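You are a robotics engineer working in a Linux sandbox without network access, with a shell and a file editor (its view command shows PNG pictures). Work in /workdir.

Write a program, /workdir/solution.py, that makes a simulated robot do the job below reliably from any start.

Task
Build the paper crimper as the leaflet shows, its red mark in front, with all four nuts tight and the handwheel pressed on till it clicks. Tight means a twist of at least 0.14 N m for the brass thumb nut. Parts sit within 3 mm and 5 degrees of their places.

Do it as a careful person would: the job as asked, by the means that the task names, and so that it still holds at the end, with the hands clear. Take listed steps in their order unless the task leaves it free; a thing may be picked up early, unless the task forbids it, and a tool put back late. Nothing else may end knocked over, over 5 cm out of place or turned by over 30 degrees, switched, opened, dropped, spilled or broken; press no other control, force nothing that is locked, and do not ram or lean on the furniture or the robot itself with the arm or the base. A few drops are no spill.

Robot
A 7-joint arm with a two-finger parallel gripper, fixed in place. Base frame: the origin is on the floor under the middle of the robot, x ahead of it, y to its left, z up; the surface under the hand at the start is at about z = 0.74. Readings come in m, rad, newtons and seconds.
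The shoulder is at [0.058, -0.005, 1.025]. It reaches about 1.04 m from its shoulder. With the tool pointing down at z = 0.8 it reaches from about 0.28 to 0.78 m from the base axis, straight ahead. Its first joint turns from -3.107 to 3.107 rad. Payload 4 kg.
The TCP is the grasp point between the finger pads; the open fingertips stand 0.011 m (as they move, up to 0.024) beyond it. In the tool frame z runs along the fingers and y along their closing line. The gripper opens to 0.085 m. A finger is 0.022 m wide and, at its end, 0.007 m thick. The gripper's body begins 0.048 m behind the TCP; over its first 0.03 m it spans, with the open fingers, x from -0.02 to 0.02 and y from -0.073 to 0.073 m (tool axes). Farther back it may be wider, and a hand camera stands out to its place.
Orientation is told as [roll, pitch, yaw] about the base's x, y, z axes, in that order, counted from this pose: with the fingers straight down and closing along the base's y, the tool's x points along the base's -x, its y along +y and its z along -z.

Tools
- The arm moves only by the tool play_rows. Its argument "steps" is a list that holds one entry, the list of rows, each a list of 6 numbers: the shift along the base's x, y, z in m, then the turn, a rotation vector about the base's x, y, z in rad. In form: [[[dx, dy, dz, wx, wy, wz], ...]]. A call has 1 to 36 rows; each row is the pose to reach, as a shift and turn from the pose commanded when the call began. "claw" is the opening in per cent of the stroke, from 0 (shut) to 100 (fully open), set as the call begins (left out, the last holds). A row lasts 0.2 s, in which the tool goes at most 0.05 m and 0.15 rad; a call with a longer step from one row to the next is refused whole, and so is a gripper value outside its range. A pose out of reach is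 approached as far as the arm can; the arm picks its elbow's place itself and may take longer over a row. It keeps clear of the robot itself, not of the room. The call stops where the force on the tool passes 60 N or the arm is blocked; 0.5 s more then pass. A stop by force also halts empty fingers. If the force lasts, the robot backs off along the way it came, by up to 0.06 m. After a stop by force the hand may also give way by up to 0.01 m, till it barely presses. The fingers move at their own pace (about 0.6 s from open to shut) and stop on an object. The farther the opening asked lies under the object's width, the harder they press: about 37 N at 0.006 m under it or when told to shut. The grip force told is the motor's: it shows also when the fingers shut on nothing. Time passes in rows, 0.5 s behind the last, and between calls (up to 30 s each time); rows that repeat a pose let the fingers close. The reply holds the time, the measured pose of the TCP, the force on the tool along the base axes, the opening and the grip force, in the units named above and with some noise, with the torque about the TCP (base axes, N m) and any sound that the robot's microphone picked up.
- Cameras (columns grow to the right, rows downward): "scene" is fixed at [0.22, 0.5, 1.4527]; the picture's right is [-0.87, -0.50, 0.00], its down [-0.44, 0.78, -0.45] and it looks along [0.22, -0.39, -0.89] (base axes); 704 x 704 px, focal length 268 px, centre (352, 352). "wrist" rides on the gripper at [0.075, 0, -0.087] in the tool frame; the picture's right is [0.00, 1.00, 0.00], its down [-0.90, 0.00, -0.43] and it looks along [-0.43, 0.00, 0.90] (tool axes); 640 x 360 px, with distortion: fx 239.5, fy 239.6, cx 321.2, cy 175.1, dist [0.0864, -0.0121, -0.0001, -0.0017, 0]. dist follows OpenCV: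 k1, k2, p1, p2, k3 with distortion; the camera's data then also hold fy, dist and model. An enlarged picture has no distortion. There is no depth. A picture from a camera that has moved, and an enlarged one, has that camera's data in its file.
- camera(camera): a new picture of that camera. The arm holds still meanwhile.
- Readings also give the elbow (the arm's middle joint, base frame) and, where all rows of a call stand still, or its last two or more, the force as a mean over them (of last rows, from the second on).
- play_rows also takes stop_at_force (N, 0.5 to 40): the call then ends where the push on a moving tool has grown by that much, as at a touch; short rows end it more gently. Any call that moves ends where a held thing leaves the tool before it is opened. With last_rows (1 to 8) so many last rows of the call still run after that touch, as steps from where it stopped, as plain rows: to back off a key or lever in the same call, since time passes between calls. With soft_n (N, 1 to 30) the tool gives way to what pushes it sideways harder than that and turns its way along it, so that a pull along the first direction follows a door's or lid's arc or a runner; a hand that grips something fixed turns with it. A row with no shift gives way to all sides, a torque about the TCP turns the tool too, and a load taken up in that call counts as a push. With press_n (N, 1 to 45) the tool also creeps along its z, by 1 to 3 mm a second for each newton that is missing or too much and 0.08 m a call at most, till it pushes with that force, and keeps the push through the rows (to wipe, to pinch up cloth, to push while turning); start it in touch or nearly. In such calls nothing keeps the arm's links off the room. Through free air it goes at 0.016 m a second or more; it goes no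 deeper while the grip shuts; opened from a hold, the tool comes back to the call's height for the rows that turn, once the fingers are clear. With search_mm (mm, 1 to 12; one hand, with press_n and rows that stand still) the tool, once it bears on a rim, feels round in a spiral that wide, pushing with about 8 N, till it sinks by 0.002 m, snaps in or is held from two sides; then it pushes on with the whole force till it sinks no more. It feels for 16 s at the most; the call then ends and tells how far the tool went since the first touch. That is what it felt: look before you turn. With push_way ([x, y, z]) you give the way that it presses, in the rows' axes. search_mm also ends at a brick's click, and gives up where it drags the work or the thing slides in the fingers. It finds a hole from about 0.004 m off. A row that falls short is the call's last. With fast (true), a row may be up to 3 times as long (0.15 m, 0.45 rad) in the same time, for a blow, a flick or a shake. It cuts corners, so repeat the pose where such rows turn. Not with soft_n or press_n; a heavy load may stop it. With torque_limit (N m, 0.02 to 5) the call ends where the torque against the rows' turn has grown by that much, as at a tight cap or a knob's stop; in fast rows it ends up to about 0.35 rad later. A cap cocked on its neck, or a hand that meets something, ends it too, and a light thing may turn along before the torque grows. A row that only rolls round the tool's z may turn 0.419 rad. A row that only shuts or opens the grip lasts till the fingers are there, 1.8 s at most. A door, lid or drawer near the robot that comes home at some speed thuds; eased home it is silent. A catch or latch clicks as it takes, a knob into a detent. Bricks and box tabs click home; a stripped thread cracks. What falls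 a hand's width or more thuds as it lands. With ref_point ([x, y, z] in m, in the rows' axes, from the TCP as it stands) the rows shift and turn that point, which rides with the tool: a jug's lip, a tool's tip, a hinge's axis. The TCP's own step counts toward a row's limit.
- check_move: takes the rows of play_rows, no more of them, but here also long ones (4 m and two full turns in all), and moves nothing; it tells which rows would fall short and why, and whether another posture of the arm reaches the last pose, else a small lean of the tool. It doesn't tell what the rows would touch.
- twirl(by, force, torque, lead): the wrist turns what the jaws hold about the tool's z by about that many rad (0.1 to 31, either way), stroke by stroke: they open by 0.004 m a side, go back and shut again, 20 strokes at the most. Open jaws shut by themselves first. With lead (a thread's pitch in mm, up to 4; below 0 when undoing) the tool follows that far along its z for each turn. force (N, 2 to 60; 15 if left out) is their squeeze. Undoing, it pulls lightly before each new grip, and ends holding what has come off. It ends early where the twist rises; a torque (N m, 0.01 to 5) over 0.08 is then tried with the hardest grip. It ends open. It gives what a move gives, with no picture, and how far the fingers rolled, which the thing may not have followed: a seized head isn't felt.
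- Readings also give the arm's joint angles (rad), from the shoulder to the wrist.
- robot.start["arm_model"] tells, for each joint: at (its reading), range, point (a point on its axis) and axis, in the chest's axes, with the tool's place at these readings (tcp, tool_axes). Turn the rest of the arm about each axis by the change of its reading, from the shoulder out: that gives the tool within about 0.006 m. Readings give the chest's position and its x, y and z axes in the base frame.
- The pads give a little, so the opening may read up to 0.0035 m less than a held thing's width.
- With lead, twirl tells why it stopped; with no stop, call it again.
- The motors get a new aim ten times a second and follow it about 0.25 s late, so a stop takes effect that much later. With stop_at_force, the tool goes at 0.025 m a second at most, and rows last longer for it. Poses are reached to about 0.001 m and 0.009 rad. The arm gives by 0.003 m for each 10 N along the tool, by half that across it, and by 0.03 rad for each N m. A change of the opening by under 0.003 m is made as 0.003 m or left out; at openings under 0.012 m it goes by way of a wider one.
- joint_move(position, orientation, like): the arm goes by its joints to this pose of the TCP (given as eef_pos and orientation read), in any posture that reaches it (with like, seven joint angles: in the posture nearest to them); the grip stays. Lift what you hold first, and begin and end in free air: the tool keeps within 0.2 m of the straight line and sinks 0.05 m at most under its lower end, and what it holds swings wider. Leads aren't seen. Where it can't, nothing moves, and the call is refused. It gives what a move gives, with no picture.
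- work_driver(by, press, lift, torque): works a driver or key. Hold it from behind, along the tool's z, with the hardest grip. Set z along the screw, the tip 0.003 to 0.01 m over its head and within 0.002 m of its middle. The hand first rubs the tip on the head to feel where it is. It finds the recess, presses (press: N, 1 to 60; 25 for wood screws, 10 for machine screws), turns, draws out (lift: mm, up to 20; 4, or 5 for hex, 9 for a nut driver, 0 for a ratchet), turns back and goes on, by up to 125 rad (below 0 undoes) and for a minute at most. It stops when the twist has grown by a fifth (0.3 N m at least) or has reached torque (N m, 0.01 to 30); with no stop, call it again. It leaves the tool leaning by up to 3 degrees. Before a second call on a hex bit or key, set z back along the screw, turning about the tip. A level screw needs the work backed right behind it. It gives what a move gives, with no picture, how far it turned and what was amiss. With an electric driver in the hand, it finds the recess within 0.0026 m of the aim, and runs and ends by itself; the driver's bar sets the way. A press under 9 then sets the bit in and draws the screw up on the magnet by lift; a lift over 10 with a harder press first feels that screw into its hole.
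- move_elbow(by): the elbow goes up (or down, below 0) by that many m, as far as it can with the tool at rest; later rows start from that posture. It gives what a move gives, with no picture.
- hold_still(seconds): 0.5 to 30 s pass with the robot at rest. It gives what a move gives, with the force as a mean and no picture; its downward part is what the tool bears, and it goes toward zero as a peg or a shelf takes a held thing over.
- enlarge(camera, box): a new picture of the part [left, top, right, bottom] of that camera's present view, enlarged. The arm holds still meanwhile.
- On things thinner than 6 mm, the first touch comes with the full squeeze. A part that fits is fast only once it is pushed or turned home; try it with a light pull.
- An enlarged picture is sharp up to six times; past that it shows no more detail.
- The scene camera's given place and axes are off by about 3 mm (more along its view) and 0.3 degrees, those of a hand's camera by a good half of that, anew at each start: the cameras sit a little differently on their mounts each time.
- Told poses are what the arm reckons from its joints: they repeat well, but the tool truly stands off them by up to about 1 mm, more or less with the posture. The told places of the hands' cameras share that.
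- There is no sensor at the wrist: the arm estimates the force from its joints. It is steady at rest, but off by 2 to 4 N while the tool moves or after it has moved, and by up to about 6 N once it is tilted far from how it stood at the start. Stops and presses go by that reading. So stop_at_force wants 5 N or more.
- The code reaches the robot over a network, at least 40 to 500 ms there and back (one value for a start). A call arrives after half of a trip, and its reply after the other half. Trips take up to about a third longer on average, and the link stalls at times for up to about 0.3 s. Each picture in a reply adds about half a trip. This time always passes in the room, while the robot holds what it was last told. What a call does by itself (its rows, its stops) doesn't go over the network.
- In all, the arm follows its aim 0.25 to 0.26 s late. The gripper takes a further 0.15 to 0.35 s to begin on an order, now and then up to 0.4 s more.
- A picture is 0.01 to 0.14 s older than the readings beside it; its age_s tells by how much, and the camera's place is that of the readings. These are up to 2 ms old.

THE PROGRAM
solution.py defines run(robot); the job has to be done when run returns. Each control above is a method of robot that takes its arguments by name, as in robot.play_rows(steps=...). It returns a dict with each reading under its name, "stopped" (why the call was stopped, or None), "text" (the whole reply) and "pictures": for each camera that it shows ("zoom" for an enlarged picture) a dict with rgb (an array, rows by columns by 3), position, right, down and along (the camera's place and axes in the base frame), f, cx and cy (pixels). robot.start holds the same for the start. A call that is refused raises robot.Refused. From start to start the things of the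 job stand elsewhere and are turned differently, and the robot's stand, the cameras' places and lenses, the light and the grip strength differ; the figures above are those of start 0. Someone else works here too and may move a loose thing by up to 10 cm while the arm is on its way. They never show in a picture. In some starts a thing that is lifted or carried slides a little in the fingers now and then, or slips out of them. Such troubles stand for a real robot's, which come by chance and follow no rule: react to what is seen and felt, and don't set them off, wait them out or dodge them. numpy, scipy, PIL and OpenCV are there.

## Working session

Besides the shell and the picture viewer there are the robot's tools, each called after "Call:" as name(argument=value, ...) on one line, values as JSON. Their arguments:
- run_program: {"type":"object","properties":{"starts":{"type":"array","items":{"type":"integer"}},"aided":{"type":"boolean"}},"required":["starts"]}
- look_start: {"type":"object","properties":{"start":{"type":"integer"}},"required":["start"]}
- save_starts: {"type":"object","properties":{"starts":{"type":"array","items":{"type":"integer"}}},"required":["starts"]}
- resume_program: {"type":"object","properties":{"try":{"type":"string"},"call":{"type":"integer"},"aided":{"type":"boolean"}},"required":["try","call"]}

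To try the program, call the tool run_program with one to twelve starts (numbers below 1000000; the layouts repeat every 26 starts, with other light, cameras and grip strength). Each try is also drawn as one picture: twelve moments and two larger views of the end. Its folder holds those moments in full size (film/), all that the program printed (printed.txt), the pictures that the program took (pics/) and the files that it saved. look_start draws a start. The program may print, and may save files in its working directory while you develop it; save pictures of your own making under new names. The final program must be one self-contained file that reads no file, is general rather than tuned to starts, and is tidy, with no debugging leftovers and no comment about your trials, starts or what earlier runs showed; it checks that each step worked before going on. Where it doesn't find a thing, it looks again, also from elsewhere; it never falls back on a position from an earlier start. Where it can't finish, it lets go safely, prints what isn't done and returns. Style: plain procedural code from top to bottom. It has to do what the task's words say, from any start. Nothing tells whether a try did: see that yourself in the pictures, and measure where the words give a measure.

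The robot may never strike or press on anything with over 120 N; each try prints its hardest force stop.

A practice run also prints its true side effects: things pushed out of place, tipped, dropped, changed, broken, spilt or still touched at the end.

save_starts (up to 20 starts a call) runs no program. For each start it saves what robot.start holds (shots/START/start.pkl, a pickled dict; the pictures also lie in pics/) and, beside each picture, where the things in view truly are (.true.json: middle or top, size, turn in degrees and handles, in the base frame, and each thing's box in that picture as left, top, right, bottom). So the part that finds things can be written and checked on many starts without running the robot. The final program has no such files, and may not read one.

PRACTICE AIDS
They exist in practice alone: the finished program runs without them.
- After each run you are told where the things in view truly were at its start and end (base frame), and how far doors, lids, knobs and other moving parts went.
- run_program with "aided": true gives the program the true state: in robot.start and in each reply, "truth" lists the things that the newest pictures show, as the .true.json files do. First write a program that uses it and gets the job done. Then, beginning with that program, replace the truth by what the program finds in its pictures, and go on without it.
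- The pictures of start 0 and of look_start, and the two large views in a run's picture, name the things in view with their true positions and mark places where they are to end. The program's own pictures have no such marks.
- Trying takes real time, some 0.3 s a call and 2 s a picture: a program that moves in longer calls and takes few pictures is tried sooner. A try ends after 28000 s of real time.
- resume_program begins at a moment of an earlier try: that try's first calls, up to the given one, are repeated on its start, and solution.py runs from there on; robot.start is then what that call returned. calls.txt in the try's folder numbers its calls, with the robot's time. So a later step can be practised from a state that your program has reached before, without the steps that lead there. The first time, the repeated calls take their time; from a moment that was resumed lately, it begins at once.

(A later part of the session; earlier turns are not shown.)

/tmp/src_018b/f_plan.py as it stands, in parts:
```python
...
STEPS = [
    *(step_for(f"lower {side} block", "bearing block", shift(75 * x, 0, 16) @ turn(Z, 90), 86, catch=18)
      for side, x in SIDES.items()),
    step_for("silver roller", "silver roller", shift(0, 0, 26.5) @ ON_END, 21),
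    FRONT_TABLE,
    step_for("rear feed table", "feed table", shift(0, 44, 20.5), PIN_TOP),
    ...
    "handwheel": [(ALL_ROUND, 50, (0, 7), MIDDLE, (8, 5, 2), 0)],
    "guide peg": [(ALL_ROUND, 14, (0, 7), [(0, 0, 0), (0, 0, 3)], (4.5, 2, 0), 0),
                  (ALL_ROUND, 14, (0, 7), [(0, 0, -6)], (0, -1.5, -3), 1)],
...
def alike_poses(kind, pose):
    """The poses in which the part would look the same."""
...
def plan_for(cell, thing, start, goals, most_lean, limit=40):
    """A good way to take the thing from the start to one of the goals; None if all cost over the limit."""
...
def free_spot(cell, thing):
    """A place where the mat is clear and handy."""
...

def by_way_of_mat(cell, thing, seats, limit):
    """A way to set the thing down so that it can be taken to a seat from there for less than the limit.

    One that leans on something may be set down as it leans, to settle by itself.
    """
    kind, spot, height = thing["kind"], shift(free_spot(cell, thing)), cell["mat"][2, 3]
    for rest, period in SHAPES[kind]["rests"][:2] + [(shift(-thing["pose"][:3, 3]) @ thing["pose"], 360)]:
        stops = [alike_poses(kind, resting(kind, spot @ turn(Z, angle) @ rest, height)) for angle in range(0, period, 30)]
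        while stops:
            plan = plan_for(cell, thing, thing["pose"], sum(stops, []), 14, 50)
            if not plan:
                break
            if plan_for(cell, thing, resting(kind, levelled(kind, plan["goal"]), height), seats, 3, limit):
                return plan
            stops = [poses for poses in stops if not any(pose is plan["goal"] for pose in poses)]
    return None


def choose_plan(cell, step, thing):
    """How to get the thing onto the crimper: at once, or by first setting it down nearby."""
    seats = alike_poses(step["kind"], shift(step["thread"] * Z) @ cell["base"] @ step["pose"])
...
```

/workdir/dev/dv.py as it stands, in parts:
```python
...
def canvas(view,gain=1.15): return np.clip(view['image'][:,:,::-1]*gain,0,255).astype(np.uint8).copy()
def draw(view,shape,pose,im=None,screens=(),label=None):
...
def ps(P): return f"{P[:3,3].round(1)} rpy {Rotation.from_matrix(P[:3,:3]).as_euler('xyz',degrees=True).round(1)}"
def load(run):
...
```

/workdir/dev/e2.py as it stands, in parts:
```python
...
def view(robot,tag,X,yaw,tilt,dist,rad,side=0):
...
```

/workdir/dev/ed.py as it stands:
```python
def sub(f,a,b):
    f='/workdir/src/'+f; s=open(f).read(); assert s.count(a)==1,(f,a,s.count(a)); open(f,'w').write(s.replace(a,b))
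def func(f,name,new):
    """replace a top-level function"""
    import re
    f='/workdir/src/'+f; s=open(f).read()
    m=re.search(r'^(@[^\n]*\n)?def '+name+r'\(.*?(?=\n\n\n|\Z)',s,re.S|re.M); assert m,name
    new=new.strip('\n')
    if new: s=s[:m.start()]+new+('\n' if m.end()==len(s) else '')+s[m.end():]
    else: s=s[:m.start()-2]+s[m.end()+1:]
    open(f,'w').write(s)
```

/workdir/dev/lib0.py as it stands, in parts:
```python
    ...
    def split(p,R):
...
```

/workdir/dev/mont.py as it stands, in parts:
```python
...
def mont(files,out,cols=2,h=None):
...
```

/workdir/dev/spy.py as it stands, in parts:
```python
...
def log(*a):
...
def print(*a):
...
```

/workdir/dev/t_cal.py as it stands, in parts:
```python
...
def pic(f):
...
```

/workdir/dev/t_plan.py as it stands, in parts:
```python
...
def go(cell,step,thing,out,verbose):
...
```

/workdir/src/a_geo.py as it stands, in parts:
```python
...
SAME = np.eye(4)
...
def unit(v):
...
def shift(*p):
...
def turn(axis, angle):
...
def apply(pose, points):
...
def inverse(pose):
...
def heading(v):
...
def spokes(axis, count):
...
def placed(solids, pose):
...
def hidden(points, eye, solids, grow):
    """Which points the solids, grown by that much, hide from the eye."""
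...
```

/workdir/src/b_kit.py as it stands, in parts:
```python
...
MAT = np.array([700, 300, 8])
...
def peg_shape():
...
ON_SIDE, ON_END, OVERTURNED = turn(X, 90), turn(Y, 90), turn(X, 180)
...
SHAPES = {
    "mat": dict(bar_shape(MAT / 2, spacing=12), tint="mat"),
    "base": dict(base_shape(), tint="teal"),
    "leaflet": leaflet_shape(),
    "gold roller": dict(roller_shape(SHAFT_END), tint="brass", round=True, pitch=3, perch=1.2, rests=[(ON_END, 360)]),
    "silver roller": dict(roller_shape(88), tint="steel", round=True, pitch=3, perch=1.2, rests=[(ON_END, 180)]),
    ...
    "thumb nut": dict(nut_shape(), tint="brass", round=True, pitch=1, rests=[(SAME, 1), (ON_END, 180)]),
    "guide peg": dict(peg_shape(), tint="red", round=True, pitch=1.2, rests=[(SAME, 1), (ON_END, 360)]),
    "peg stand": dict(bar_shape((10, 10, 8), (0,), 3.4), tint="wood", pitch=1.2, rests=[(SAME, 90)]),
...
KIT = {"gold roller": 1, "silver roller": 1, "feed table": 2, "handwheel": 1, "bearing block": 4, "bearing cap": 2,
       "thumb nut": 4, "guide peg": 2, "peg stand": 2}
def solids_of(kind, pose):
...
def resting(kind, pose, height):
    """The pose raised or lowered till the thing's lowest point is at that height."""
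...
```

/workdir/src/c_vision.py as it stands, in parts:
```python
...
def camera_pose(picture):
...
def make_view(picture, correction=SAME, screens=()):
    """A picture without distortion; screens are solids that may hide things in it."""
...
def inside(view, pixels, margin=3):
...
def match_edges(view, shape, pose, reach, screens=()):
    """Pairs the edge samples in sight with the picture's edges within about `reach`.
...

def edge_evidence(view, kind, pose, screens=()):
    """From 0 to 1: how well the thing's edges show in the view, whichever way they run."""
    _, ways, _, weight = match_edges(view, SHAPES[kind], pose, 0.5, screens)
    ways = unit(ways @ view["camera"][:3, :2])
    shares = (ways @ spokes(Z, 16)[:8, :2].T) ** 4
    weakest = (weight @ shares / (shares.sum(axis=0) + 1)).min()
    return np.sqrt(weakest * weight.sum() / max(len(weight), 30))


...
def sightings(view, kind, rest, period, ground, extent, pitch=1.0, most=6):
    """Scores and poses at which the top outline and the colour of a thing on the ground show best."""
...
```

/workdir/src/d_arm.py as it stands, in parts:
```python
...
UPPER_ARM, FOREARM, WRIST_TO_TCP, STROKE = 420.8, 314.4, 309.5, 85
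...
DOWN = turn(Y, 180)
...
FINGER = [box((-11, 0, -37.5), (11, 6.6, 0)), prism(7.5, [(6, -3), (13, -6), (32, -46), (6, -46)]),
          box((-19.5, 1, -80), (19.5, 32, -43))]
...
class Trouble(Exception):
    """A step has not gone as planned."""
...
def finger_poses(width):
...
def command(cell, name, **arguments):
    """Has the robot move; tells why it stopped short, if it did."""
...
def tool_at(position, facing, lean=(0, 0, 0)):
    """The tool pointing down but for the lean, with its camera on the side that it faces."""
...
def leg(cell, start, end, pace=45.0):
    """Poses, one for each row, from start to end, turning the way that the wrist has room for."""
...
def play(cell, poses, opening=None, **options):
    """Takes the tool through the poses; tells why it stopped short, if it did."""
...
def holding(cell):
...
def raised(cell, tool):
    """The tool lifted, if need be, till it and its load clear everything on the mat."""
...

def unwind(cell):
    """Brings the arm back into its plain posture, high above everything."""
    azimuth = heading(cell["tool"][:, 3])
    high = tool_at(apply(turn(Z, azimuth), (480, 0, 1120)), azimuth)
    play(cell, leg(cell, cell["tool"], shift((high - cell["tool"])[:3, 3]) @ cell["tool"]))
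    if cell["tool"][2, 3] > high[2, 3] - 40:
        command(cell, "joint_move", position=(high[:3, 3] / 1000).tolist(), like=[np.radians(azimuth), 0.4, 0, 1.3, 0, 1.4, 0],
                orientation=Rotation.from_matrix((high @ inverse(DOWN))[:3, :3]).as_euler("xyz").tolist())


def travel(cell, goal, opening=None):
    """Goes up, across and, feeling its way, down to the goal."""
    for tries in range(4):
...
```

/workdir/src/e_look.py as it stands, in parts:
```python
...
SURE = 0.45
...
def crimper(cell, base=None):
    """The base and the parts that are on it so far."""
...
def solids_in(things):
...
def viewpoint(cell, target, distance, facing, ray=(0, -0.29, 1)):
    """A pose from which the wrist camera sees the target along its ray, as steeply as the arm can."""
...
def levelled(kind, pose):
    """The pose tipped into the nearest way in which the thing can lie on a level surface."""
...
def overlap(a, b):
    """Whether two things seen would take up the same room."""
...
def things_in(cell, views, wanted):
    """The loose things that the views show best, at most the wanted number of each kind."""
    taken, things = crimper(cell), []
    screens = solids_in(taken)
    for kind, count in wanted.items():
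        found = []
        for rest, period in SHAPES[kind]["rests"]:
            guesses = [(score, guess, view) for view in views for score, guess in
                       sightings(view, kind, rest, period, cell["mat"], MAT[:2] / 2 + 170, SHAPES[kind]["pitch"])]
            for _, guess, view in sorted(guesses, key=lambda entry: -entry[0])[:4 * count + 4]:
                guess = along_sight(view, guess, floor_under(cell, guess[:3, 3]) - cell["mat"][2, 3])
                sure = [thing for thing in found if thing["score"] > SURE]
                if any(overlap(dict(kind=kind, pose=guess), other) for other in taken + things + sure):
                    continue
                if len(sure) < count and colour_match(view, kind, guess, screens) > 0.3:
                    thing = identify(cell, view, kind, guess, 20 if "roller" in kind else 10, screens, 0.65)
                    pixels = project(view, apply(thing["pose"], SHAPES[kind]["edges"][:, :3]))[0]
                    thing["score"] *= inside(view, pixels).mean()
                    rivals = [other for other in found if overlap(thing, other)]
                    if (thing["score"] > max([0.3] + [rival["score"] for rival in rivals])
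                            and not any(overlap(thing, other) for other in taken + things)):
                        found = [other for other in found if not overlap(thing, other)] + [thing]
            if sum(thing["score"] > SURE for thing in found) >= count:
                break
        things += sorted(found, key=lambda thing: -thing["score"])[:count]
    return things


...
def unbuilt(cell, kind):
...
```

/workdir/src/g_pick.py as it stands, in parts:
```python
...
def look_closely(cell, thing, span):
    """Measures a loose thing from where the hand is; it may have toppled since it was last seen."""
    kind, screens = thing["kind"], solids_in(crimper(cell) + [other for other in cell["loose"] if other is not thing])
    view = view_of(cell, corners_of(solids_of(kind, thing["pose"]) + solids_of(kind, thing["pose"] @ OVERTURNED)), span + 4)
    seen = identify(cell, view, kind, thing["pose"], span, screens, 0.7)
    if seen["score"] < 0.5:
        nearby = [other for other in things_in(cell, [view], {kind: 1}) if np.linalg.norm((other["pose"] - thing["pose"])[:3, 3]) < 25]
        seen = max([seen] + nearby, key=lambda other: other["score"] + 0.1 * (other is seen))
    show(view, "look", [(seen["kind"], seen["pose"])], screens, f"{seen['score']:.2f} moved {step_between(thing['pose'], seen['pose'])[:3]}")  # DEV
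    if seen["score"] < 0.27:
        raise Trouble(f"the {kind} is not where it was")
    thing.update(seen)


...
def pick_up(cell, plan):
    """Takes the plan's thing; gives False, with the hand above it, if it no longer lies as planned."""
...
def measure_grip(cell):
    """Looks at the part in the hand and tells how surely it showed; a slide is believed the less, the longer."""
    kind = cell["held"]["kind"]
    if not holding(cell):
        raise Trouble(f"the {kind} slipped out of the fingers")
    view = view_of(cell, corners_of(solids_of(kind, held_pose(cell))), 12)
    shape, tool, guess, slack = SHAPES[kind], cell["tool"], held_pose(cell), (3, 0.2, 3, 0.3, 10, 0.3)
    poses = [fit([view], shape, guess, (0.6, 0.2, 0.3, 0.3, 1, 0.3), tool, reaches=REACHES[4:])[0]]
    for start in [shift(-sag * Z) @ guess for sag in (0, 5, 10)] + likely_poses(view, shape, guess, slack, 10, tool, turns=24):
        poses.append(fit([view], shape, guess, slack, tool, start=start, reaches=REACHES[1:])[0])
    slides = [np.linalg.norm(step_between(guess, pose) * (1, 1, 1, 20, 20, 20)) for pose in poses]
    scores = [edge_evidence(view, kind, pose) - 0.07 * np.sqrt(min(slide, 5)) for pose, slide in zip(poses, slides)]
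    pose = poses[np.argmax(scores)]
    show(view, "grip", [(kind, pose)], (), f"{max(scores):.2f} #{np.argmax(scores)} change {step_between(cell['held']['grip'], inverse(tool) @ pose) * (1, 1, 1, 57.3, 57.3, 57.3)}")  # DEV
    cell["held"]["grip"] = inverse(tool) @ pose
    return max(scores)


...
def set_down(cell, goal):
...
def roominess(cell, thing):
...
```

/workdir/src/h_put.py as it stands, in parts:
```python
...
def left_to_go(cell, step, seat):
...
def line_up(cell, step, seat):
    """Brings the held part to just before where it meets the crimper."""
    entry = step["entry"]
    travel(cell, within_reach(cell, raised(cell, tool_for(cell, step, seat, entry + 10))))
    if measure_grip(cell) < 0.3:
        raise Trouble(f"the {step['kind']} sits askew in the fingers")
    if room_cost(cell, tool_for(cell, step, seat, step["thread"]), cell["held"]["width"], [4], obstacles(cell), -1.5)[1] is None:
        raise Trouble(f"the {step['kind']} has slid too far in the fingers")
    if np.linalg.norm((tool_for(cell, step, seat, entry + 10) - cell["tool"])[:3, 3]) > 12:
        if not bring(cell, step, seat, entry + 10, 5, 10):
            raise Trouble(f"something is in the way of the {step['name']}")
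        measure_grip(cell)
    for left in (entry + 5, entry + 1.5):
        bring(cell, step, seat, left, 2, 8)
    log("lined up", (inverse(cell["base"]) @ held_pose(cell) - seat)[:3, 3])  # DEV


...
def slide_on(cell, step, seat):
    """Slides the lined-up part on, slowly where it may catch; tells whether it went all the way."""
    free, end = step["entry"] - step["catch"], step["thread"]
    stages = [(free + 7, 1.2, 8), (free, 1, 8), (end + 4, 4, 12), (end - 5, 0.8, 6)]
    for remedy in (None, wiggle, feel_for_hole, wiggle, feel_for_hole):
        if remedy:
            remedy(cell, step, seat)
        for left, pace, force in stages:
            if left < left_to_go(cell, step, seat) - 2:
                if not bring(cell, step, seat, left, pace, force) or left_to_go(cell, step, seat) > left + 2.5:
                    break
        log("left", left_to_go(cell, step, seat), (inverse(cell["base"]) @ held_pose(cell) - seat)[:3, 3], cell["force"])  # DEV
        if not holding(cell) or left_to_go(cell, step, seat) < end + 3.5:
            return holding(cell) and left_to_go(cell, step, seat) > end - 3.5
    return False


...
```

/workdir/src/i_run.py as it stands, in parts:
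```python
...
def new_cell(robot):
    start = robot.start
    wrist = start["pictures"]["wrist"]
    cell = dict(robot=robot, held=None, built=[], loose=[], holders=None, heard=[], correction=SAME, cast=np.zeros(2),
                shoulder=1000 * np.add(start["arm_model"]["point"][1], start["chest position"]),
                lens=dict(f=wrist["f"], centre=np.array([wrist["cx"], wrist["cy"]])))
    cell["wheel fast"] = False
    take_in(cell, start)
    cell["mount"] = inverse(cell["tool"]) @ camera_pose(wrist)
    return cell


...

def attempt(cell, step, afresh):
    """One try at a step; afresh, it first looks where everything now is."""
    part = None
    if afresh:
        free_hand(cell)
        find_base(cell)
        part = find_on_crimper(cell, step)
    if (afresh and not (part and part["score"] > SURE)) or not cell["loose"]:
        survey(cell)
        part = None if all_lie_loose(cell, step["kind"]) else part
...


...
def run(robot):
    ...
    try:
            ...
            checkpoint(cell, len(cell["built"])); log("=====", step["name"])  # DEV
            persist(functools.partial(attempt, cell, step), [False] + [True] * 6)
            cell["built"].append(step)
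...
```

```bash
cd /workdir && cat > /tmp/p.py <<'EOF'
import sys; sys.path.insert(0,'dev')
from ed import *
func('c_vision.py','edge_evidence','''
def edge_evidence(view, kind, pose, screens=(), benefit=0.0):
    """From 0 to 1: how well the thing's edges show in the view, whichever way they run.

    The benefit stands in for a way in which no edge in sight runs.
    """
    _, ways, _, weight = match_edges(view, SHAPES[kind], pose, 0.5, screens)
    ways = unit(ways @ view["camera"][:3, :2])
    shares = (ways @ spokes(Z, 16)[:8, :2].T) ** 4
    weakest = ((weight @ shares + benefit) / (shares.sum(axis=0) + 1)).min()
    return np.sqrt(weakest * weight.sum() / max(len(weight), 30))
''')
sub('g_pick.py','edge_evidence(view, kind, pose) - 0.07','edge_evidence(view, kind, pose, benefit=0.5) - 0.07')
func('d_arm.py','unwind','''
def unwind(cell):
    """Brings the arm back into its plain posture, high above everything, if it finds a way."""
    azimuth = heading(cell["tool"][:, 3])
    high = tool_at(apply(turn(Z, azimuth), (480, 0, 1120)), azimuth)
    play(cell, leg(cell, cell["tool"], shift((high - cell["tool"])[:3, 3]) @ cell["tool"]))
    for _ in range(3 if cell["tool"][2, 3] > high[2, 3] - 40 else 0):
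        with contextlib.suppress(Trouble):
            command(cell, "joint_move", position=(high[:3, 3] / 1000).tolist(), like=[np.radians(azimuth), 0.4, 0, 1.3, 0, 1.4, 0],
                    orientation=Rotation.from_matrix((high @ inverse(DOWN))[:3, :3]).as_euler("xyz").tolist())
            return
''')
func('g_pick.py','fetch','''
def look_over(cell, thing):
    spot = thing["pose"][:3, 3]
    travel(cell, raised(cell, viewpoint(cell, spot, 200, heading(spot), (0, -0.15, 1))), STROKE)
    look_closely(cell, thing, 10)


def fetch(cell, step, things):
    """Picks up one of the things, held so that it can be put on; gives the plan for that."""
    for thing in sorted(things, key=lambda thing: -roominess(cell, thing) - 50 * (thing["score"] > SURE)):
        look_over(cell, thing)
        for _ in range(6):
            plan = choose_plan(cell, step, thing)
            log("plan", plan and {k: v for k, v in plan.items() if k in ("width", "cost", "gap", "release", "direct")})  # DEV
            if not plan:
                break
            if pick_up(cell, plan):
                if plan["direct"]:
                    return plan
                set_down(cell, plan["goal"])
                thing = cell["loose"][-1]
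                look_over(cell, thing)
    raise Trouble(f"no {step['kind']} was found that the hand can take")
''')
sub('g_pick.py','''    if seen["score"] < 0.27:
''','''    if seen["score"] < 0.27:
        cell["phantoms"].append(dict(thing))
''')
sub('e_look.py','''    """The loose things that the views show best, at most the wanted number of each kind."""
    taken, things = crimper(cell), []
    screens = solids_in(taken)
''','''    """The loose things that the views show best, at most the wanted number of each kind.

    What is printed on the leaflet doesn't count, and what a close look did not bear out counts less.
    """
    taken, things = crimper(cell), []
    screens, leaflet = solids_in(taken), solids_of("leaflet", cell["leaflet"])
''')
sub('e_look.py','''                       sightings(view, kind, rest, period, cell["mat"], MAT[:2] / 2 + 170, SHAPES[kind]["pitch"])]
''','''                       sightings(view, kind, rest, period, cell["mat"], MAT[:2] / 2 + 170, SHAPES[kind]["pitch"])
                       if not hidden(guess[None, :3, 3], view["camera"][:3, 3], leaflet, -3)[0]]
''')
sub('e_look.py','''                    thing["score"] *= inside(view, pixels).mean()
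''','''                    thing["score"] *= inside(view, pixels).mean()
                    thing["score"] *= 0.6 ** any(other["kind"] == kind and overlap(thing, other) for other in cell["phantoms"])
''')
sub('i_run.py','loose=[], holders=None,','loose=[], phantoms=[], holders=None,')
sub('h_put.py','''return holding(cell) and left_to_go(cell, step, seat) > end - 3.5''','''return holding(cell) and (left_to_go(cell, step, seat) > end - 3.5 or step["kind"] == "handwheel")''')
sub('h_put.py','''    if measure_grip(cell) < 0.3:''','''    if measure_grip(cell) < 0.3 and cell["tries"] < 3:''')
sub('i_run.py','''def attempt(cell, step, afresh):
    """One try at a step; afresh, it first looks where everything now is."""
    part = None
    if afresh:''','''def attempt(cell, step, tries):
    """One try at a step; after earlier tries, it first looks where everything now is."""
    cell["tries"], part = tries, None
    if tries:''')
sub('i_run.py','if (afresh and not (part','if (tries and not (part')
sub('i_run.py','[False] + [True] * 6','range(7)')
EOF
python3 /tmp/p.py && awk '/===== left peg/,0' runs/020_start20/log.txt | grep -E "v[0-9]+ |plan|TROUBLE|guide peg|zoom" | cut -c1-200 | head -60; ls runs/020_start20/pics | sed -n 1,14p
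```

```text
[  3093] #449 enlarge {'camera': 'wrist', 'box': [267, 105, 374, 165]} [('zoom', (358, 640, 3), 1439.8)]
[  3094] v087 look [('guide peg', '[413.21 299.82 766.26] rpy [  0.   -0.  -50.7]')] 0.87 moved [0.11 1.14 0.  ]
[  3096] plan {'width': 14, 'cost': np.float64(4.46775136598341), 'gap': 14, 'release': 8, 'direct': True}
[  3102] #452 enlarge {'camera': 'wrist', 'box': [262, 154, 378, 220]} [('zoom', (358, 640, 3), 1303.7)]
[  3103] v088 look [('guide peg', '[413.2  300.16 767.33] rpy [  0.7   0.4 -59.8]')] 0.88 moved [-0.01  0.34  1.07]
[  3116] #459 enlarge {'camera': 'wrist', 'box': [112, 0, 398, 161]} [('zoom', (358, 640, 3), 557.2)]
[  3116] v089 base [('base', '[359.67 460.29 762.07] rpy [  0.   -0.  -44.8]')] 0.34 change [ 0.12 -0.42 -0.04  0.   -0.    0.06]
[  3117] #460 enlarge {'camera': 'wrist', 'box': [171, 67, 312, 146]} [('zoom', (358, 640, 3), 1099.6)]
[  3117] v090 anchor [('feed table', '[328.27 429.2  782.56] rpy [  0.   -0.  -44.9]')] 0.66 change [-0.39  0.13 -0.01 -0.   -0.   -0.07]
[  3121] #462 enlarge {'camera': 'wrist', 'box': [248, 169, 392, 250]} [('zoom', (358, 640, 3), 1068.2)]
[  3121] v091 grip [('guide peg', '[298.58 458.68 886.19] rpy [ -0.8  -0.5 -44.6]')] 0.58 #5 change [-0.4   0.03 -0.38 -0.03 -1.02 -0.  ]
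[  3125] #464 enlarge {'camera': 'wrist', 'box': [248, 170, 392, 251]} [('zoom', (358, 640, 3), 1069.2)]
[  3125] v092 grip [('guide peg', '[298.26 458.5  831.28] rpy [ -0.    0.  -44.6]')] 0.67 #0 change [-0.02  0.    0.   -0.01 -0.04 -0.  ]
[  3139] #473 enlarge {'camera': 'wrist', 'box': [267, 142, 375, 202]} [('zoom', (358, 640, 3), 1426.0)]
[  3139] v093 check [('guide peg', '[298.01 458.62 810.04] rpy [  0.2   0.1 -44.8]')] 0.72 left -0.0 off [-0.85 -0.04 -0.03  0.21 -0.01 -0.02] [ 0.72  0.52 -0.02 -0.03  0.01]
[  3143] #475 enlarge {'camera': 'wrist', 'box': [266, 104, 373, 164]} [('zoom', (358, 640, 3), 1438.7)]
[  3145] v094 look [('guide peg', '[468.54 590.85 746.06] rpy [180.   -0.  -57.6]')] 0.13 moved [-11.07  -6.61 -12.41]
[  3145] PRINT TROUBLE 16 the guide peg is not where it was
[  3149] #477 enlarge {'camera': 'wrist', 'box': [138, 0, 502, 205]} [('zoom', (358, 640, 3), 433.2)]
[  3153] #479 enlarge {'camera': 'wrist', 'box': [138, 0, 502, 205]} [('zoom', (358, 640, 3), 433.2)]
[  3169] v095 refind [('base', '[359.61 460.12 761.93] rpy [  0.    0.  -44.9]')] 0.32 change [-0.06 -0.17 -0.14  0.    0.   -0.  ]
[  3169] v096 refind [('base', '[359.61 460.12 761.93] rpy [  0.    0.  -44.9]')] 0.32 change [-0.06 -0.17 -0.14  0.    0.   -0.  ]
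[  3178] #480 enlarge {'camera': 'wrist', 'box': [256, 122, 363, 182]} [('zoom', (358, 640, 3), 1437.0)]
[  3178] v097 check [('guide peg', '[358.22 399.29 809.94] rpy [ -0.    0.  -44.9]')] 0.00 left 0.0 off [-0.04 -0.01  0.01  0.    0.02  0.  ] [ 0.  -0.1 -0.1 -0.1 -0.1]
[  3182] #482 enlarge {'camera': 'wrist', 'box': [268, 75, 375, 136]} [('zoom', (358, 640, 3), 1435.0)]
[  3182] v098 check [('guide peg', '[358.22 399.29 809.94] rpy [ -0.    0.  -44.9]')] 0.00 left 0.0 off [-0.04 -0.01  0.01  0.    0.02  0.  ] [ 0.  -0.1 -0.1 -0.1 -0.1]
[  3187] #484 enlarge {'camera': 'wrist', 'box': [267, 73, 374, 133]} [('zoom', (358, 640, 3), 1441.9)]
[  3187] v099 check [('guide peg', '[358.22 399.29 809.94] rpy [ -0.    0.  -44.9]')] 0.00 left 0.0 off [-0.04 -0.01  0.01  0.    0.02  0.  ] [ 0.  -0.1 -0.1 -0.1 -0.1]
[  3190] #486 enlarge {'camera': 'wrist', 'box': [138, 0, 502, 205]} [('zoom', (358, 640, 3), 433.2)]
[  3193] #488 enlarge {'camera': 'wrist', 'box': [138, 0, 502, 205]} [('zoom', (358, 640, 3), 433.2)]
[  3196] #490 enlarge {'camera': 'wrist', 'box': [138, 0, 502, 205]} [('zoom', (358, 640, 3), 433.2)]
[  3198] #492 enlarge {'camera': 'wrist', 'box': [138, 0, 502, 205]} [('zoom', (358, 640, 3), 433.2)]
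[  3201] #494 enlarge {'camera': 'wrist', 'box': [138, 0, 502, 205]} [('zoom', (358, 640, 3), 433.2)]
[  3204] #496 enlarge {'camera': 'wrist', 'box': [138, 0, 502, 205]} [('zoom', (358, 640, 3), 433.2)]
[  3207]     guide peg [478.35 597.97 758.44] rpy [  8.1  10.4 -40.4] 0.68
[  3212] #498 enlarge {'camera': 'wrist', 'box': [268, 104, 375, 164]} [('zoom', (358, 640, 3), 1438.7)]
[  3213] v100 look [('guide peg', '[468.92 589.94 746.06] rpy [-180.     0.   -45.8]')] 0.11 moved [ -9.42  -8.03 -12.38]
[  3213] PRINT TROUBLE 16 the guide peg is not where it was
[  3217] #500 enlarge {'camera': 'wrist', 'box': [138, 0, 502, 205]} [('zoom', (358, 640, 3), 433.2)]
[  3221] #502 enlarge {'camera': 'wrist', 'box': [138, 0, 502, 205]} [('zoom', (358, 640, 3), 433.2)]
[  3238] v101 refind [('base', '[359.79 460.17 761.78] rpy [  0.    0.  -44.9]')] 0.29 change [ 0.19  0.05 -0.15  0.   -0.    0.  ]
[  3238] v102 refind [('base', '[359.79 460.17 761.78] rpy [  0.    0.  -44.9]')] 0.29 change [ 0.19  0.05 -0.15  0.   -0.    0.  ]
[  3248] #503 enlarge {'camera': 'wrist', 'box': [257, 121, 364, 182]} [('zoom', (358, 640, 3), 1414.4)]
[  3248] v103 check [('guide peg', '[358.48 399.36 809.78] rpy [  0.   -0.  -44.9]')] 0.00 left -0.0 off [-0.05  0.01 -0.    0.   -0.02 -0.  ] [ 0.  -0.1 -0.1 -0.1 -0.1]
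[  3251] #505 enlarge {'camera': 'wrist', 'box': [268, 75, 375, 136]} [('zoom', (358, 640, 3), 1435.0)]
[  3251] v104 check [('guide peg', '[358.48 399.36 809.78] rpy [  0.   -0.  -44.9]')] 0.00 left -0.0 off [-0.05  0.01 -0.    0.   -0.02 -0.  ] [ 0.  -0.1 -0.1 -0.1 -0.1]
[  3255] #507 enlarge {'camera': 'wrist', 'box': [266, 73, 373, 133]} [('zoom', (358, 640, 3), 1441.9)]
[  3255] v105 check [('guide peg', '[358.48 399.36 809.78] rpy [  0.   -0.  -44.9]')] 0.00 left -0.0 off [-0.05  0.01 -0.    0.   -0.02 -0.  ] [ 0.  -0.1 -0.1 -0.1 -0.1]
[  3258] #509 enlarge {'camera': 'wrist', 'box': [138, 0, 502, 205]} [('zoom', (358, 640, 3), 433.2)]
[  3261] #511 enlarge {'camera': 'wrist', 'box': [138, 0, 502, 205]} [('zoom', (358, 640, 3), 433.2)]
[  3264] #513 enlarge {'camera': 'wrist', 'box': [138, 0, 502, 205]} [('zoom', (358, 640, 3), 433.2)]
[  3268] #515 enlarge {'camera': 'wrist', 'box': [138, 0, 502, 205]} [('zoom', (358, 640, 3), 433.2)]
[  3270] #517 enlarge {'camera': 'wrist', 'box': [138, 0, 502, 205]} [('zoom', (358, 640, 3), 433.2)]
[  3273] #519 enlarge {'camera': 'wrist', 'box': [138, 0, 502, 205]} [('zoom', (358, 640, 3), 433.2)]
[  3276]     guide peg [478.62 598.06 758.45] rpy [  6.3  11.2 -48.7] 0.68
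[  3281] #521 enlarge {'camera': 'wrist', 'box': [266, 103, 373, 163]} [('zoom', (358, 640, 3), 1438.7)]
[  3282] v106 look [('guide peg', '[469.26 589.66 746.06] rpy [-180.   -0.  -59.]')] 0.08 moved [ -9.36  -8.4  -12.39]
[  3282] PRINT TROUBLE 16 the guide peg is not where it was
[  3286] #523 enlarge {'camera': 'wrist', 'box': [138, 0, 502, 205]} [('zoom', (358, 640, 3), 433.2)]
[  3290] #525 enlarge {'camera': 'wrist', 'box': [138, 0, 502, 205]} [('zoom', (358, 640, 3), 433.2)]
000_scene.json
000_scene.png
000_wrist.json
000_wrist.png
001_scene.json
001_scene.png
004_zoom.json
004_zoom.png
006_zoom.json
006_zoom.png
009_zoom.json
009_zoom.png
011_zoom.json
011_zoom.png
```

```bash
cd /workdir && sed -i 's/thing\["score"\] \*= 0.6 \*\* any/thing["score"] *= 0.5 ** any/' src/e_look.py && cat > dev/t_surv.py <<'EOF'
exec(open('/workdir/dev/t_cal.py').read().split("if __name__")[0])
def views_of(run,cell,ns):
    out=[]
    for n in ns:
        p=pic(f'/workdir/runs/{run}/pics/{n:03d}_zoom.png'); tool=camera_pose(p)@inverse(cell['mount'])
        out.append(dict(make_view(p,cell['correction'],[s for q in finger_poses(85) for s in placed(FINGER,tool@q)]),tool=tool,cast=cell['cast']))
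    return out
if __name__=='__main__':
    run,cp=sys.argv[1:3]; ns=list(map(int,sys.argv[3:]))
    cell=pickle.load(open(f'/workdir/runs/{run}/cp_{cp}.pkl','rb'))['cell']; cell.setdefault('phantoms',[])
    cell['built']=STEPS[:len(cell['built'])]
    views=views_of(run,cell,ns)
    wanted={kind: unbuilt(cell, kind) for kind in KIT if unbuilt(cell, kind)}
    things=things_in(cell,views,wanted)
    for t in things: print(t['kind'],ps(t['pose']),round(t['score'],2))
    fs=[]
    for i,v in enumerate(views):
        im=canvas(v)
        for t in things+[dict(kind='leaflet',pose=cell['leaflet'])]: draw(v,SHAPES[t['kind']],t['pose'],im)
        cv2.imwrite(f'/tmp/s{i}.png',im); fs.append(f'/tmp/s{i}.png')
    import subprocess; subprocess.run(['python3','/workdir/dev/mont.py','/tmp/a.png','2','358']+fs)
EOF
ls runs/020_start20/pics | grep -E "^(4[89]|0[12])" | grep png | tr '\n' ' '; python3 dev/t_surv.py 020_start20 16 486 488 490 492 494 496
```

```text
011_zoom.png 015_zoom.png 017_zoom.png 020_zoom.png 022_zoom.png 025_zoom.png 027_zoom.png 482_zoom.png 489_zoom.png 490_zoom.png 492_zoom.png 494_zoom.png Traceback (most recent call last):
  File "/workdir/dev/t_surv.py", line 12, in <module>
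    views=views_of(run,cell,ns)
  File "/workdir/dev/t_surv.py", line 5, in views_of
    p=pic(f'/workdir/runs/{run}/pics/{n:03d}_zoom.png'); tool=camera_pose(p)@inverse(cell['mount'])
  File "<string>", line 6, in pic
FileNotFoundError: [Errno 2] No such file or directory: '/workdir/runs/020_start20/pics/486_zoom.json'
```

```bash
cd /workdir && ls runs/020_start20/pics | grep png | tr '\n' ' ' | cut -c1-2500; grep -n "enlarge" runs/020_start20/calls.txt | sed -n 1,12p
```

```text
000_scene.png 000_wrist.png 001_scene.png 004_zoom.png 006_zoom.png 009_zoom.png 011_zoom.png 015_zoom.png 017_zoom.png 020_zoom.png 022_zoom.png 025_zoom.png 027_zoom.png 030_zoom.png 034_zoom.png 043_zoom.png 046_zoom.png 060_zoom.png 063_zoom.png 067_zoom.png 075_zoom.png 077_zoom.png 092_zoom.png 094_zoom.png 098_zoom.png 106_zoom.png 108_zoom.png 111_zoom.png 121_zoom.png 123_zoom.png 127_zoom.png 135_zoom.png 137_zoom.png 139_zoom.png 148_zoom.png 150_zoom.png 154_zoom.png 162_zoom.png 164_zoom.png 166_zoom.png 176_zoom.png 178_zoom.png 182_zoom.png 189_zoom.png 191_zoom.png 204_zoom.png 206_zoom.png 209_zoom.png 217_zoom.png 219_zoom.png 232_zoom.png 234_zoom.png 238_zoom.png 245_zoom.png 247_zoom.png 249_zoom.png 259_zoom.png 261_zoom.png 264_zoom.png 272_zoom.png 274_zoom.png 276_zoom.png 287_zoom.png 289_zoom.png 292_zoom.png 300_zoom.png 302_zoom.png 315_zoom.png 317_zoom.png 320_zoom.png 327_zoom.png 330_zoom.png 338_zoom.png 357_zoom.png 359_zoom.png 362_zoom.png 369_zoom.png 371_zoom.png 379_zoom.png 397_zoom.png 399_zoom.png 403_zoom.png 410_zoom.png 412_zoom.png 420_zoom.png 438_zoom.png 440_zoom.png 443_zoom.png 450_zoom.png 452_zoom.png 460_zoom.png 477_zoom.png 479_zoom.png 482_zoom.png 489_zoom.png 490_zoom.png 492_zoom.png 494_zoom.png 503_zoom.png 505_zoom.png 508_zoom.png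 516_zoom.png 517_zoom.png 519_zoom.png 521_zoom.png 530_zoom.png 532_zoom.png 534_zoom.png 536_zoom.png 537_zoom.png 539_zoom.png 541_zoom.png 543_zoom.png 545_zoom.png 547_zoom.png 549_zoom.png 551_zoom.png 553_zoom.png 555_zoom.png 558_zoom.png 560_zoom.png 561_zoom.png 563_zoom.png 565_zoom.png 567_zoom.png 569_zoom.png 571_zoom.png 573_zoom.png 575_zoom.png 577_zoom.png 579_zoom.png 581_zoom.png 583_zoom.png 584_zoom.png 586_zoom.png 589_zoom.png 591_zoom.png 593_zoom.png 595_zoom.png 597_zoom.png 599_zoom.png 601_zoom.png 603_zoom.png 605_zoom.png 607_zoom.png 608_zoom.png 610_zoom.png 612_zoom.png 614_zoom.png 616_zoom.png 618_zoom.png 620_zoom.png 622_zoom.png 624_zoom.png 626_zoom.png 629_zoom.png 631_zoom.png 632_zoom.png 634_zoom.png 636_zoom.png 638_zoom.png 640_zoom.png 642_zoom.png 644_zoom.png 646_zoom.png 648_zoom.png 650_zoom.png 652_zoom.png 654_zoom.png 655_zoom.png 657_zoom.png 659_zoom.png 661_zoom.png 663_zoom.png 666_zoom.png 668_zoom.png 670_zoom.png 672_zoom.png 674_zoom.png 
3:3 6.1 s enlarge
5:5 10.1 s enlarge
7:7 14.2 s enlarge
9:9 19.1 s enlarge
11:11 24.8 s enlarge
13:13 28.1 s enlarge
15:15 30.9 s enlarge
17:17 34.2 s enlarge
19:19 37.9 s enlarge
21:21 40.8 s enlarge
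23:23 65.4 s enlarge
26:26 73.8 s enlarge
```

```bash
cd /workdir && python3 - <<'EOF'
s=open('dev/t_surv.py').read()
s=s.replace("""    for n in ns:
        p=pic(f'/workdir/runs/{run}/pics/{n:03d}_zoom.png');""","""    calls=[int(l.split()[0]) for l in open(f'/workdir/runs/{run}/calls.txt') if l.strip().endswith('enlarge')]
    files=sorted(glob.glob(f'/workdir/runs/{run}/pics/*_zoom.png'),key=lambda f:int(f.split('/')[-1].split('_')[0]))
    assert len(calls)==len(files),(len(calls),len(files))
    for n in ns:
        p=pic(files[calls.index(n)]);""")
open('dev/t_surv.py','w').write(s)
EOF
python3 dev/t_surv.py 020_start20 16 486 488 490 492 494 496
```

```text
peg stand [377.  201.7 758.5] rpy [ -9.1 -11.2 -48.8] 0.53
peg stand [342.2 236.3 759.2] rpy [-10.  -15.3 -47.1] 0.49
```

View /tmp/a.png

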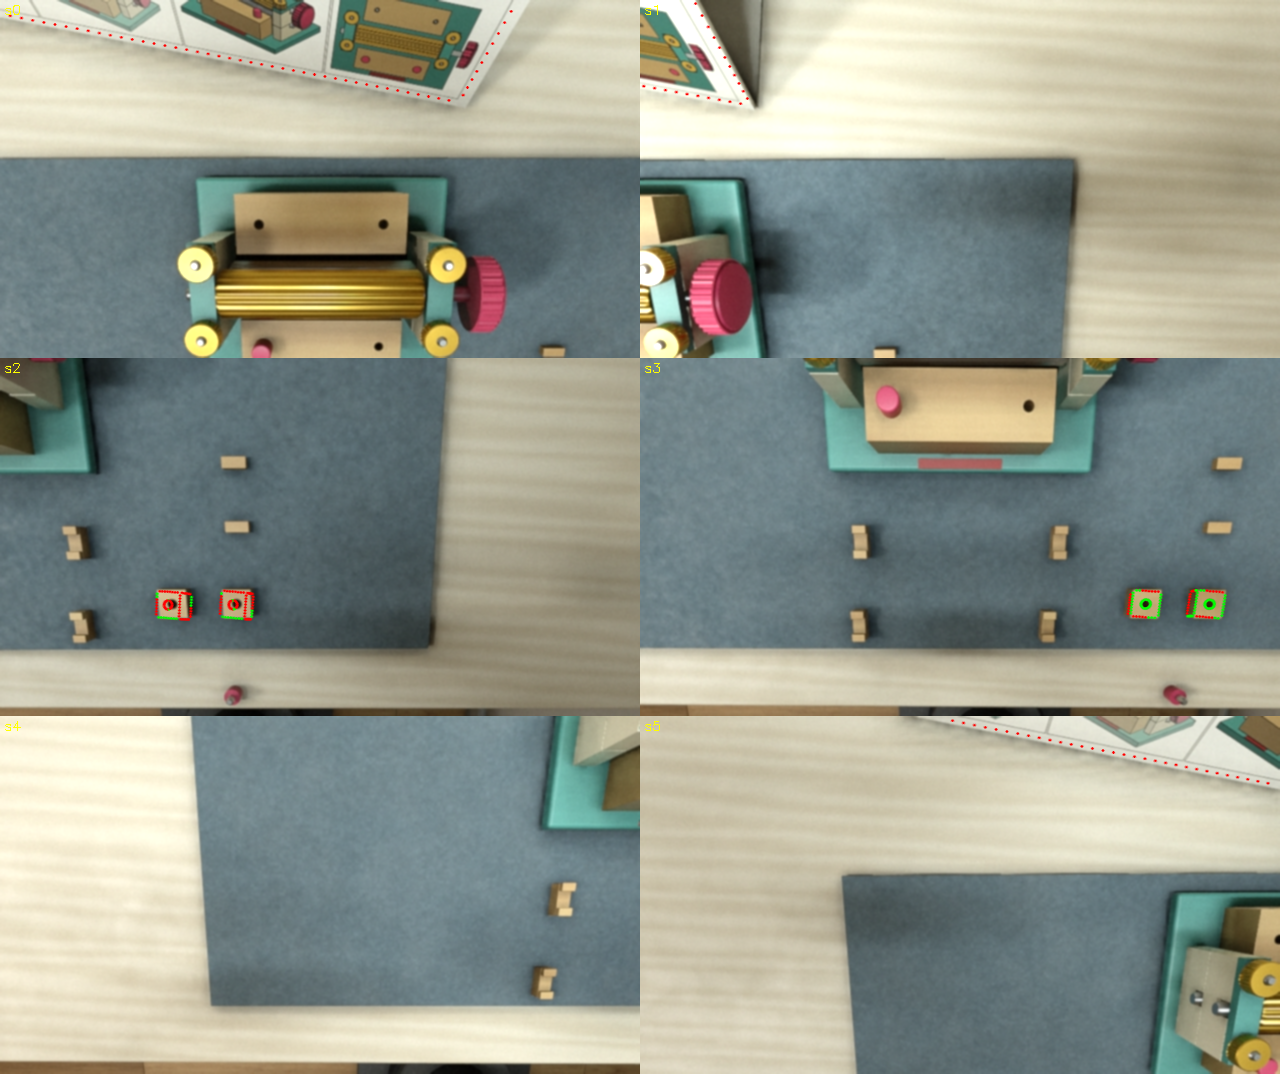

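```bash
cd /workdir && python3 - <<'EOF'
import cv2, numpy as np
a=cv2.imread('/tmp/s2.png')[305:358,200:270]; b=cv2.imread('/tmp/s3.png')[305:358,500:570]
cv2.imwrite('/tmp/a.png',np.hstack([cv2.resize(x,None,fx=7,fy=7,interpolation=cv2.INTER_CUBIC) for x in (a,b)]))
EOF
grep -n "guide peg" runs/020_start20/log.txt | cut -c1-160 | head -8; ls runs/020_start20 | grep -v "^v\|^cp"; python3 - <<'EOF'
import json,glob
for f in glob.glob('/workdir/shots/20/pics/*scene.true.json'):
    for t in json.load(open(f))['things']:
        if 'peg' in t['name']: print(t)
EOF
```

```text
39:[   135]     guide peg [479.62 597.46 758.47] rpy [  4.8  10.8 -44.2] 0.62
40:[   135]     guide peg [413.1  298.68 766.26] rpy [  0.   -0.  -56.2] 0.6
658:[  3094] v087 look [('guide peg', '[413.21 299.82 766.26] rpy [  0.   -0.  -50.7]')] 0.87 moved [0.11 1.14 0.  ]
663:[  3103] v088 look [('guide peg', '[413.2  300.16 767.33] rpy [  0.7   0.4 -59.8]')] 0.88 moved [-0.01  0.34  1.07]
676:[  3121] v091 grip [('guide peg', '[298.58 458.68 886.19] rpy [ -0.8  -0.5 -44.6]')] 0.58 #5 change [-0.4   0.03 -0.38 -0.03 -1.02 -0.  ]
679:[  3125] v092 grip [('guide peg', '[298.26 458.5  831.28] rpy [ -0.    0.  -44.6]')] 0.67 #0 change [-0.02  0.    0.   -0.01 -0.04 -0.  ]
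691:[  3139] v093 check [('guide peg', '[298.01 458.62 810.04] rpy [  0.2   0.1 -44.8]')] 0.72 left -0.0 off [-0.85 -0.04 -0.03  0.21 -0.01 -0.02] [ 0.72  0.52 
696:[  3145] v094 look [('guide peg', '[468.54 590.85 746.06] rpy [180.   -0.  -57.6]')] 0.13 moved [-11.07  -6.61 -12.41]
calls.txt
film
film.png
log.txt
pics
printed.txt
solution.py
```

View /tmp/a.png

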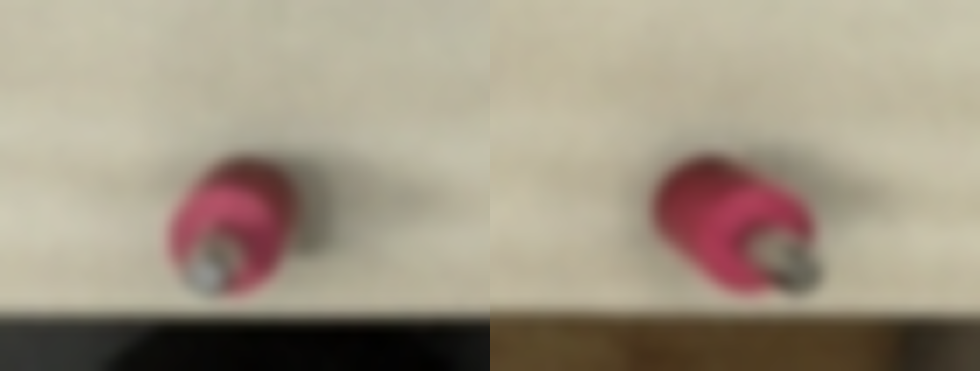

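```bash
cd /workdir && ls shots; python3 - <<'EOF'
import cv2, numpy as np
r='/workdir/runs/020_start20/pics/'
ims=[cv2.imread(r+f) for f in ('000_scene.png','001_scene.png')]
ims=[cv2.resize(i[200:560,100:600],None,fx=1.28,fy=1.28,interpolation=cv2.INTER_CUBIC) for i in ims]
z=np.hstack([cv2.imread(r+f) for f in ('020_zoom.png','022_zoom.png')])
cv2.imwrite('/tmp/a.png',np.vstack([np.hstack(ims),z]))
EOF
```

```text
0
1
10
11
12
2
3
4
5
6
7
8
9
```

View /tmp/a.png

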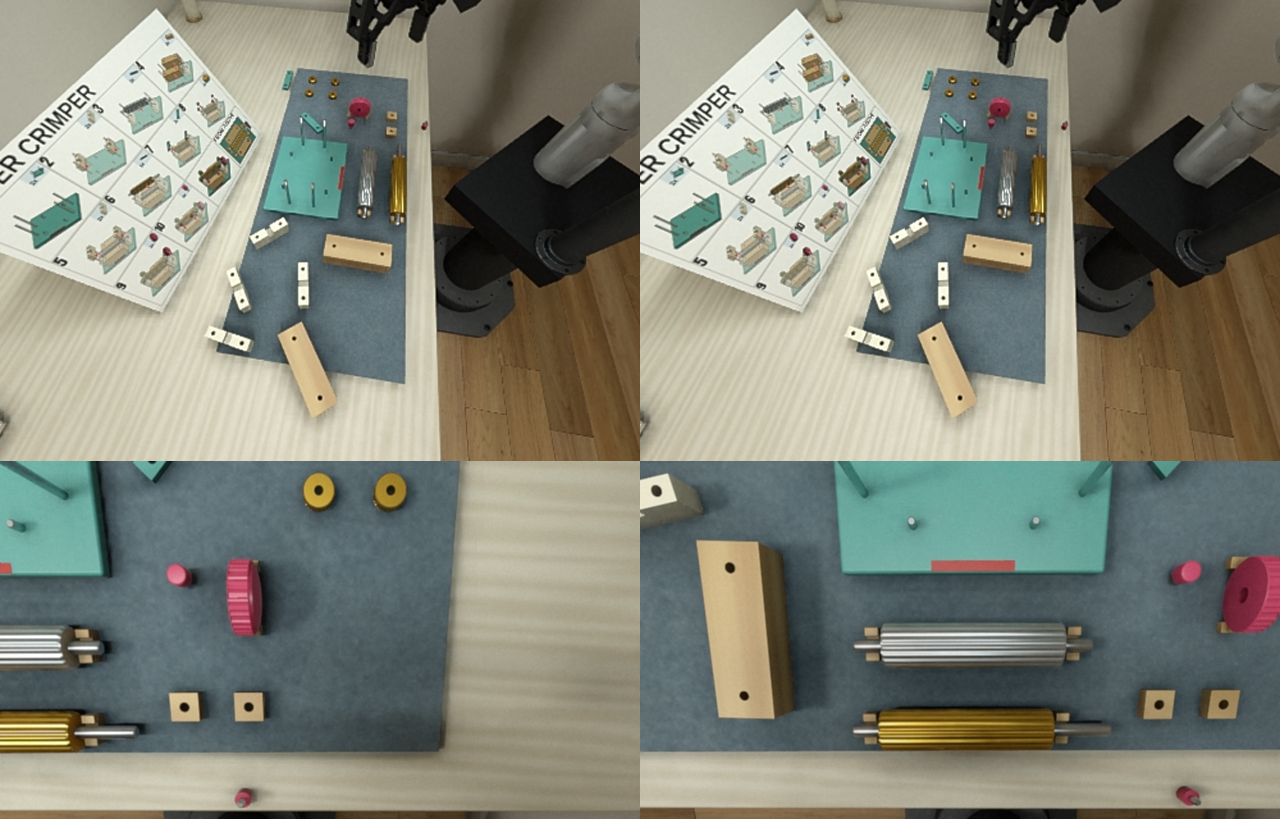

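```bash
cd /workdir && cat > /tmp/p.py <<'EOF'
import sys; sys.path.insert(0,'dev')
from ed import *
sub('b_kit.py','''    "guide peg": dict(peg_shape(), tint="red", round=True, pitch=1.2, rests=[(SAME, 1), (ON_END, 360)]),''',
'''    "guide peg": dict(peg_shape(), tint="red", round=True, pitch=1.2, rests=[(SAME, 1), (ON_END, 360), (OVERTURNED, 1)]),''')
EOF
python3 /tmp/p.py; python3 dev/t_surv.py 020_start20 16 486 488 490 492 494 496; time python3 dev/t_surv.py 020_start20 0 11 13 15 17 19 21
```

```text
guide peg [314.4 152.1 746.1] rpy [180.   -0.  -43.8] 0.51
peg stand [377.  201.7 758.5] rpy [ -9.1 -11.2 -48.8] 0.53
peg stand [342.2 236.3 759.2] rpy [-10.  -15.3 -47.1] 0.49
gold roller [222.6 328.3 764. ] rpy [-180.    90.   135.2] 0.71
silver roller [271.7 370.5 763.9] rpy [ -0.   90.  -45.3] 0.58
feed table [162.1 490.5 767.8] rpy [ 0.  -0.  43.6] 0.8
feed table [ 70.3 663.3 767.8] rpy [ 0.  -0.  -8.6] 0.64
handwheel [434.8 256.3 772.3] rpy [ -0.  90. -45.] 0.62
bearing block [173.7 739.3 763.3] rpy [-0.   0.  36.7] 0.7
bearing block [173.9 598.5 763.3] rpy [  0.   -0.  -33.7] 0.64
bearing block [232.5 690.7 763.3] rpy [-0.   0.  -9.3] 0.63
bearing block [289.5 595.1 763.3] rpy [ 0.  -0.  86.9] 0.55
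bearing cap [480.3 365.6 751.3] rpy [0.  0.  1.7] 0.63
bearing cap [649.6 324.5 743.3] rpy [ -0.  -0. -45.] 0.47
thumb nut [601.3 276.7 753.8] rpy [ -3.9  -5.8 -44.5] 0.71
thumb nut [558.9 234.4 752.6] rpy [ -0.   -0.  -34.9] 0.53
thumb nut [523.4 269.7 752.6] rpy [ -0.    0.  -32.7] 0.5
thumb nut [565.6 312.4 752.6] rpy [ -0.    0.  -43.7] 0.49
guide peg [413.1 298.7 766.3] rpy [  0.   -0.  -56.8] 0.6
guide peg [314.9 150.4 746.1] rpy [-180.    -0.   -32.8] 0.58
peg stand [376.6 201.5 758.4] rpy [ -9.1 -10.8 -48.3] 0.51
peg stand [342.2 237.5 758.5] rpy [ -4.9  16.  -42.3] 0.5
real	0m23.418s
user	0m23.391s
sys	0m0.322s
```

```bash
cd /workdir && cat dev/e13.py dev/blob.py; cat > /tmp/t.py <<'EOF'
exec(open('/workdir/dev/t_plan.py').read().split("if __name__")[0])
cell=pickle.load(open('/workdir/runs/020_start20/cp_16.pkl','rb'))['cell']; cell['built']=STEPS[:16]
thing=dict(kind='guide peg',pose=shift(314.9,150.4,746.1)@OVERTURNED,score=.6)
cell['loose']=[t for t in cell['loose'] if t['kind']!='guide peg']+[thing]
out=[]; go(cell,STEPS[16],thing,out,True); print('\n'.join(out))
EOF
python3 /tmp/t.py
```

```text
def run(robot):
    robot=Spy(robot)
    try:
        cell=new_cell(robot); CELL[0]=cell
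        cell['base']=shift(487,466,762)
        for like,pos,facing in (([0.559, 0.981, -1.365, 1.714, -1.99, -1.223, 2.114],(214,481,1000),66),([0.283, 1.278, -2.066, 1.103, -1.62, -1.96, 3.0],(482,412,1021),70)):
            t=tool_at(pos,facing)
            command(cell,'joint_move',position=(t[:3,3]/1000).tolist(),like=like,orientation=Rotation.from_matrix((t@inverse(DOWN))[:3,:3]).as_euler('xyz').tolist())
            travel(cell,tool_at((350,335,890),135),50)
            travel(cell,tool_at((350,335,890),-45),50)
    except Exception:
        log(_tb.format_exc()); print(_tb.format_exc()[-300:])
import sys,base64,zlib
print("BLOB=%r"%base64.b64encode(zlib.compress(open(f'/workdir/runs/{sys.argv[1]}/cp_{sys.argv[2]}.pkl','rb').read())).decode())
right peg: NONE (6s) [314.9 150.4 746.1] rpy [180.   0.   0.]
```

```bash
cd /workdir && cat > /tmp/p.py <<'EOF'
import sys; sys.path.insert(0,'dev')
from ed import *
func('f_plan.py','by_way_of_mat','''
def by_way_of_mat(cell, thing, seats, limit):
    """A way to set the thing down so that it can be taken to a seat from there for less than the limit.

    One that leans on something may be set down as it leans, to settle by itself. If the fingers
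    have no room otherwise, it is let go just above the mat.
    """
    kind, spot, height = thing["kind"], shift(free_spot(cell, thing)), cell["mat"][2, 3]
    rests = SHAPES[kind]["rests"][:2] + [(shift(-thing["pose"][:3, 3]) @ thing["pose"], 360)]
    for above, (rest, period) in itertools.product((0, 4), rests):
        stops = [alike_poses(kind, resting(kind, spot @ turn(Z, angle) @ rest, height + above)) for angle in range(0, period, 30)]
        while stops:
            plan = plan_for(cell, thing, thing["pose"], sum(stops, []), 14, 50)
            if not plan:
                break
            if plan_for(cell, thing, resting(kind, levelled(kind, plan["goal"]), height), seats, 3, limit):
                return plan
            stops = [poses for poses in stops if not any(pose is plan["goal"] for pose in poses)]
    return None
''')
sub('f_plan.py','[(0, 0, 0), (0, 0, 3)], (4.5, 2, 0), 0)','[(0, 0, 0), (0, 0, 3), (0, 0, -3)], (4.5, 2, 0), 0)')
EOF
python3 /tmp/p.py; python3 /tmp/t.py; python3 dev/t_plan.py 020_start13:58
```

```text
right peg: NONE (111s) [314.9 150.4 746.1] rpy [180.   0.   0.]
START 020_start13:58 
   right cap: c24 w70 gap14/8 tilt 35+1/55 wind -67/-128 tip -4 SETDOWN up=1 (96s)
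   right cap: c6 w70 gap14/8 tilt 0+0/0 wind 74/-86 tip 67  (1s)
```

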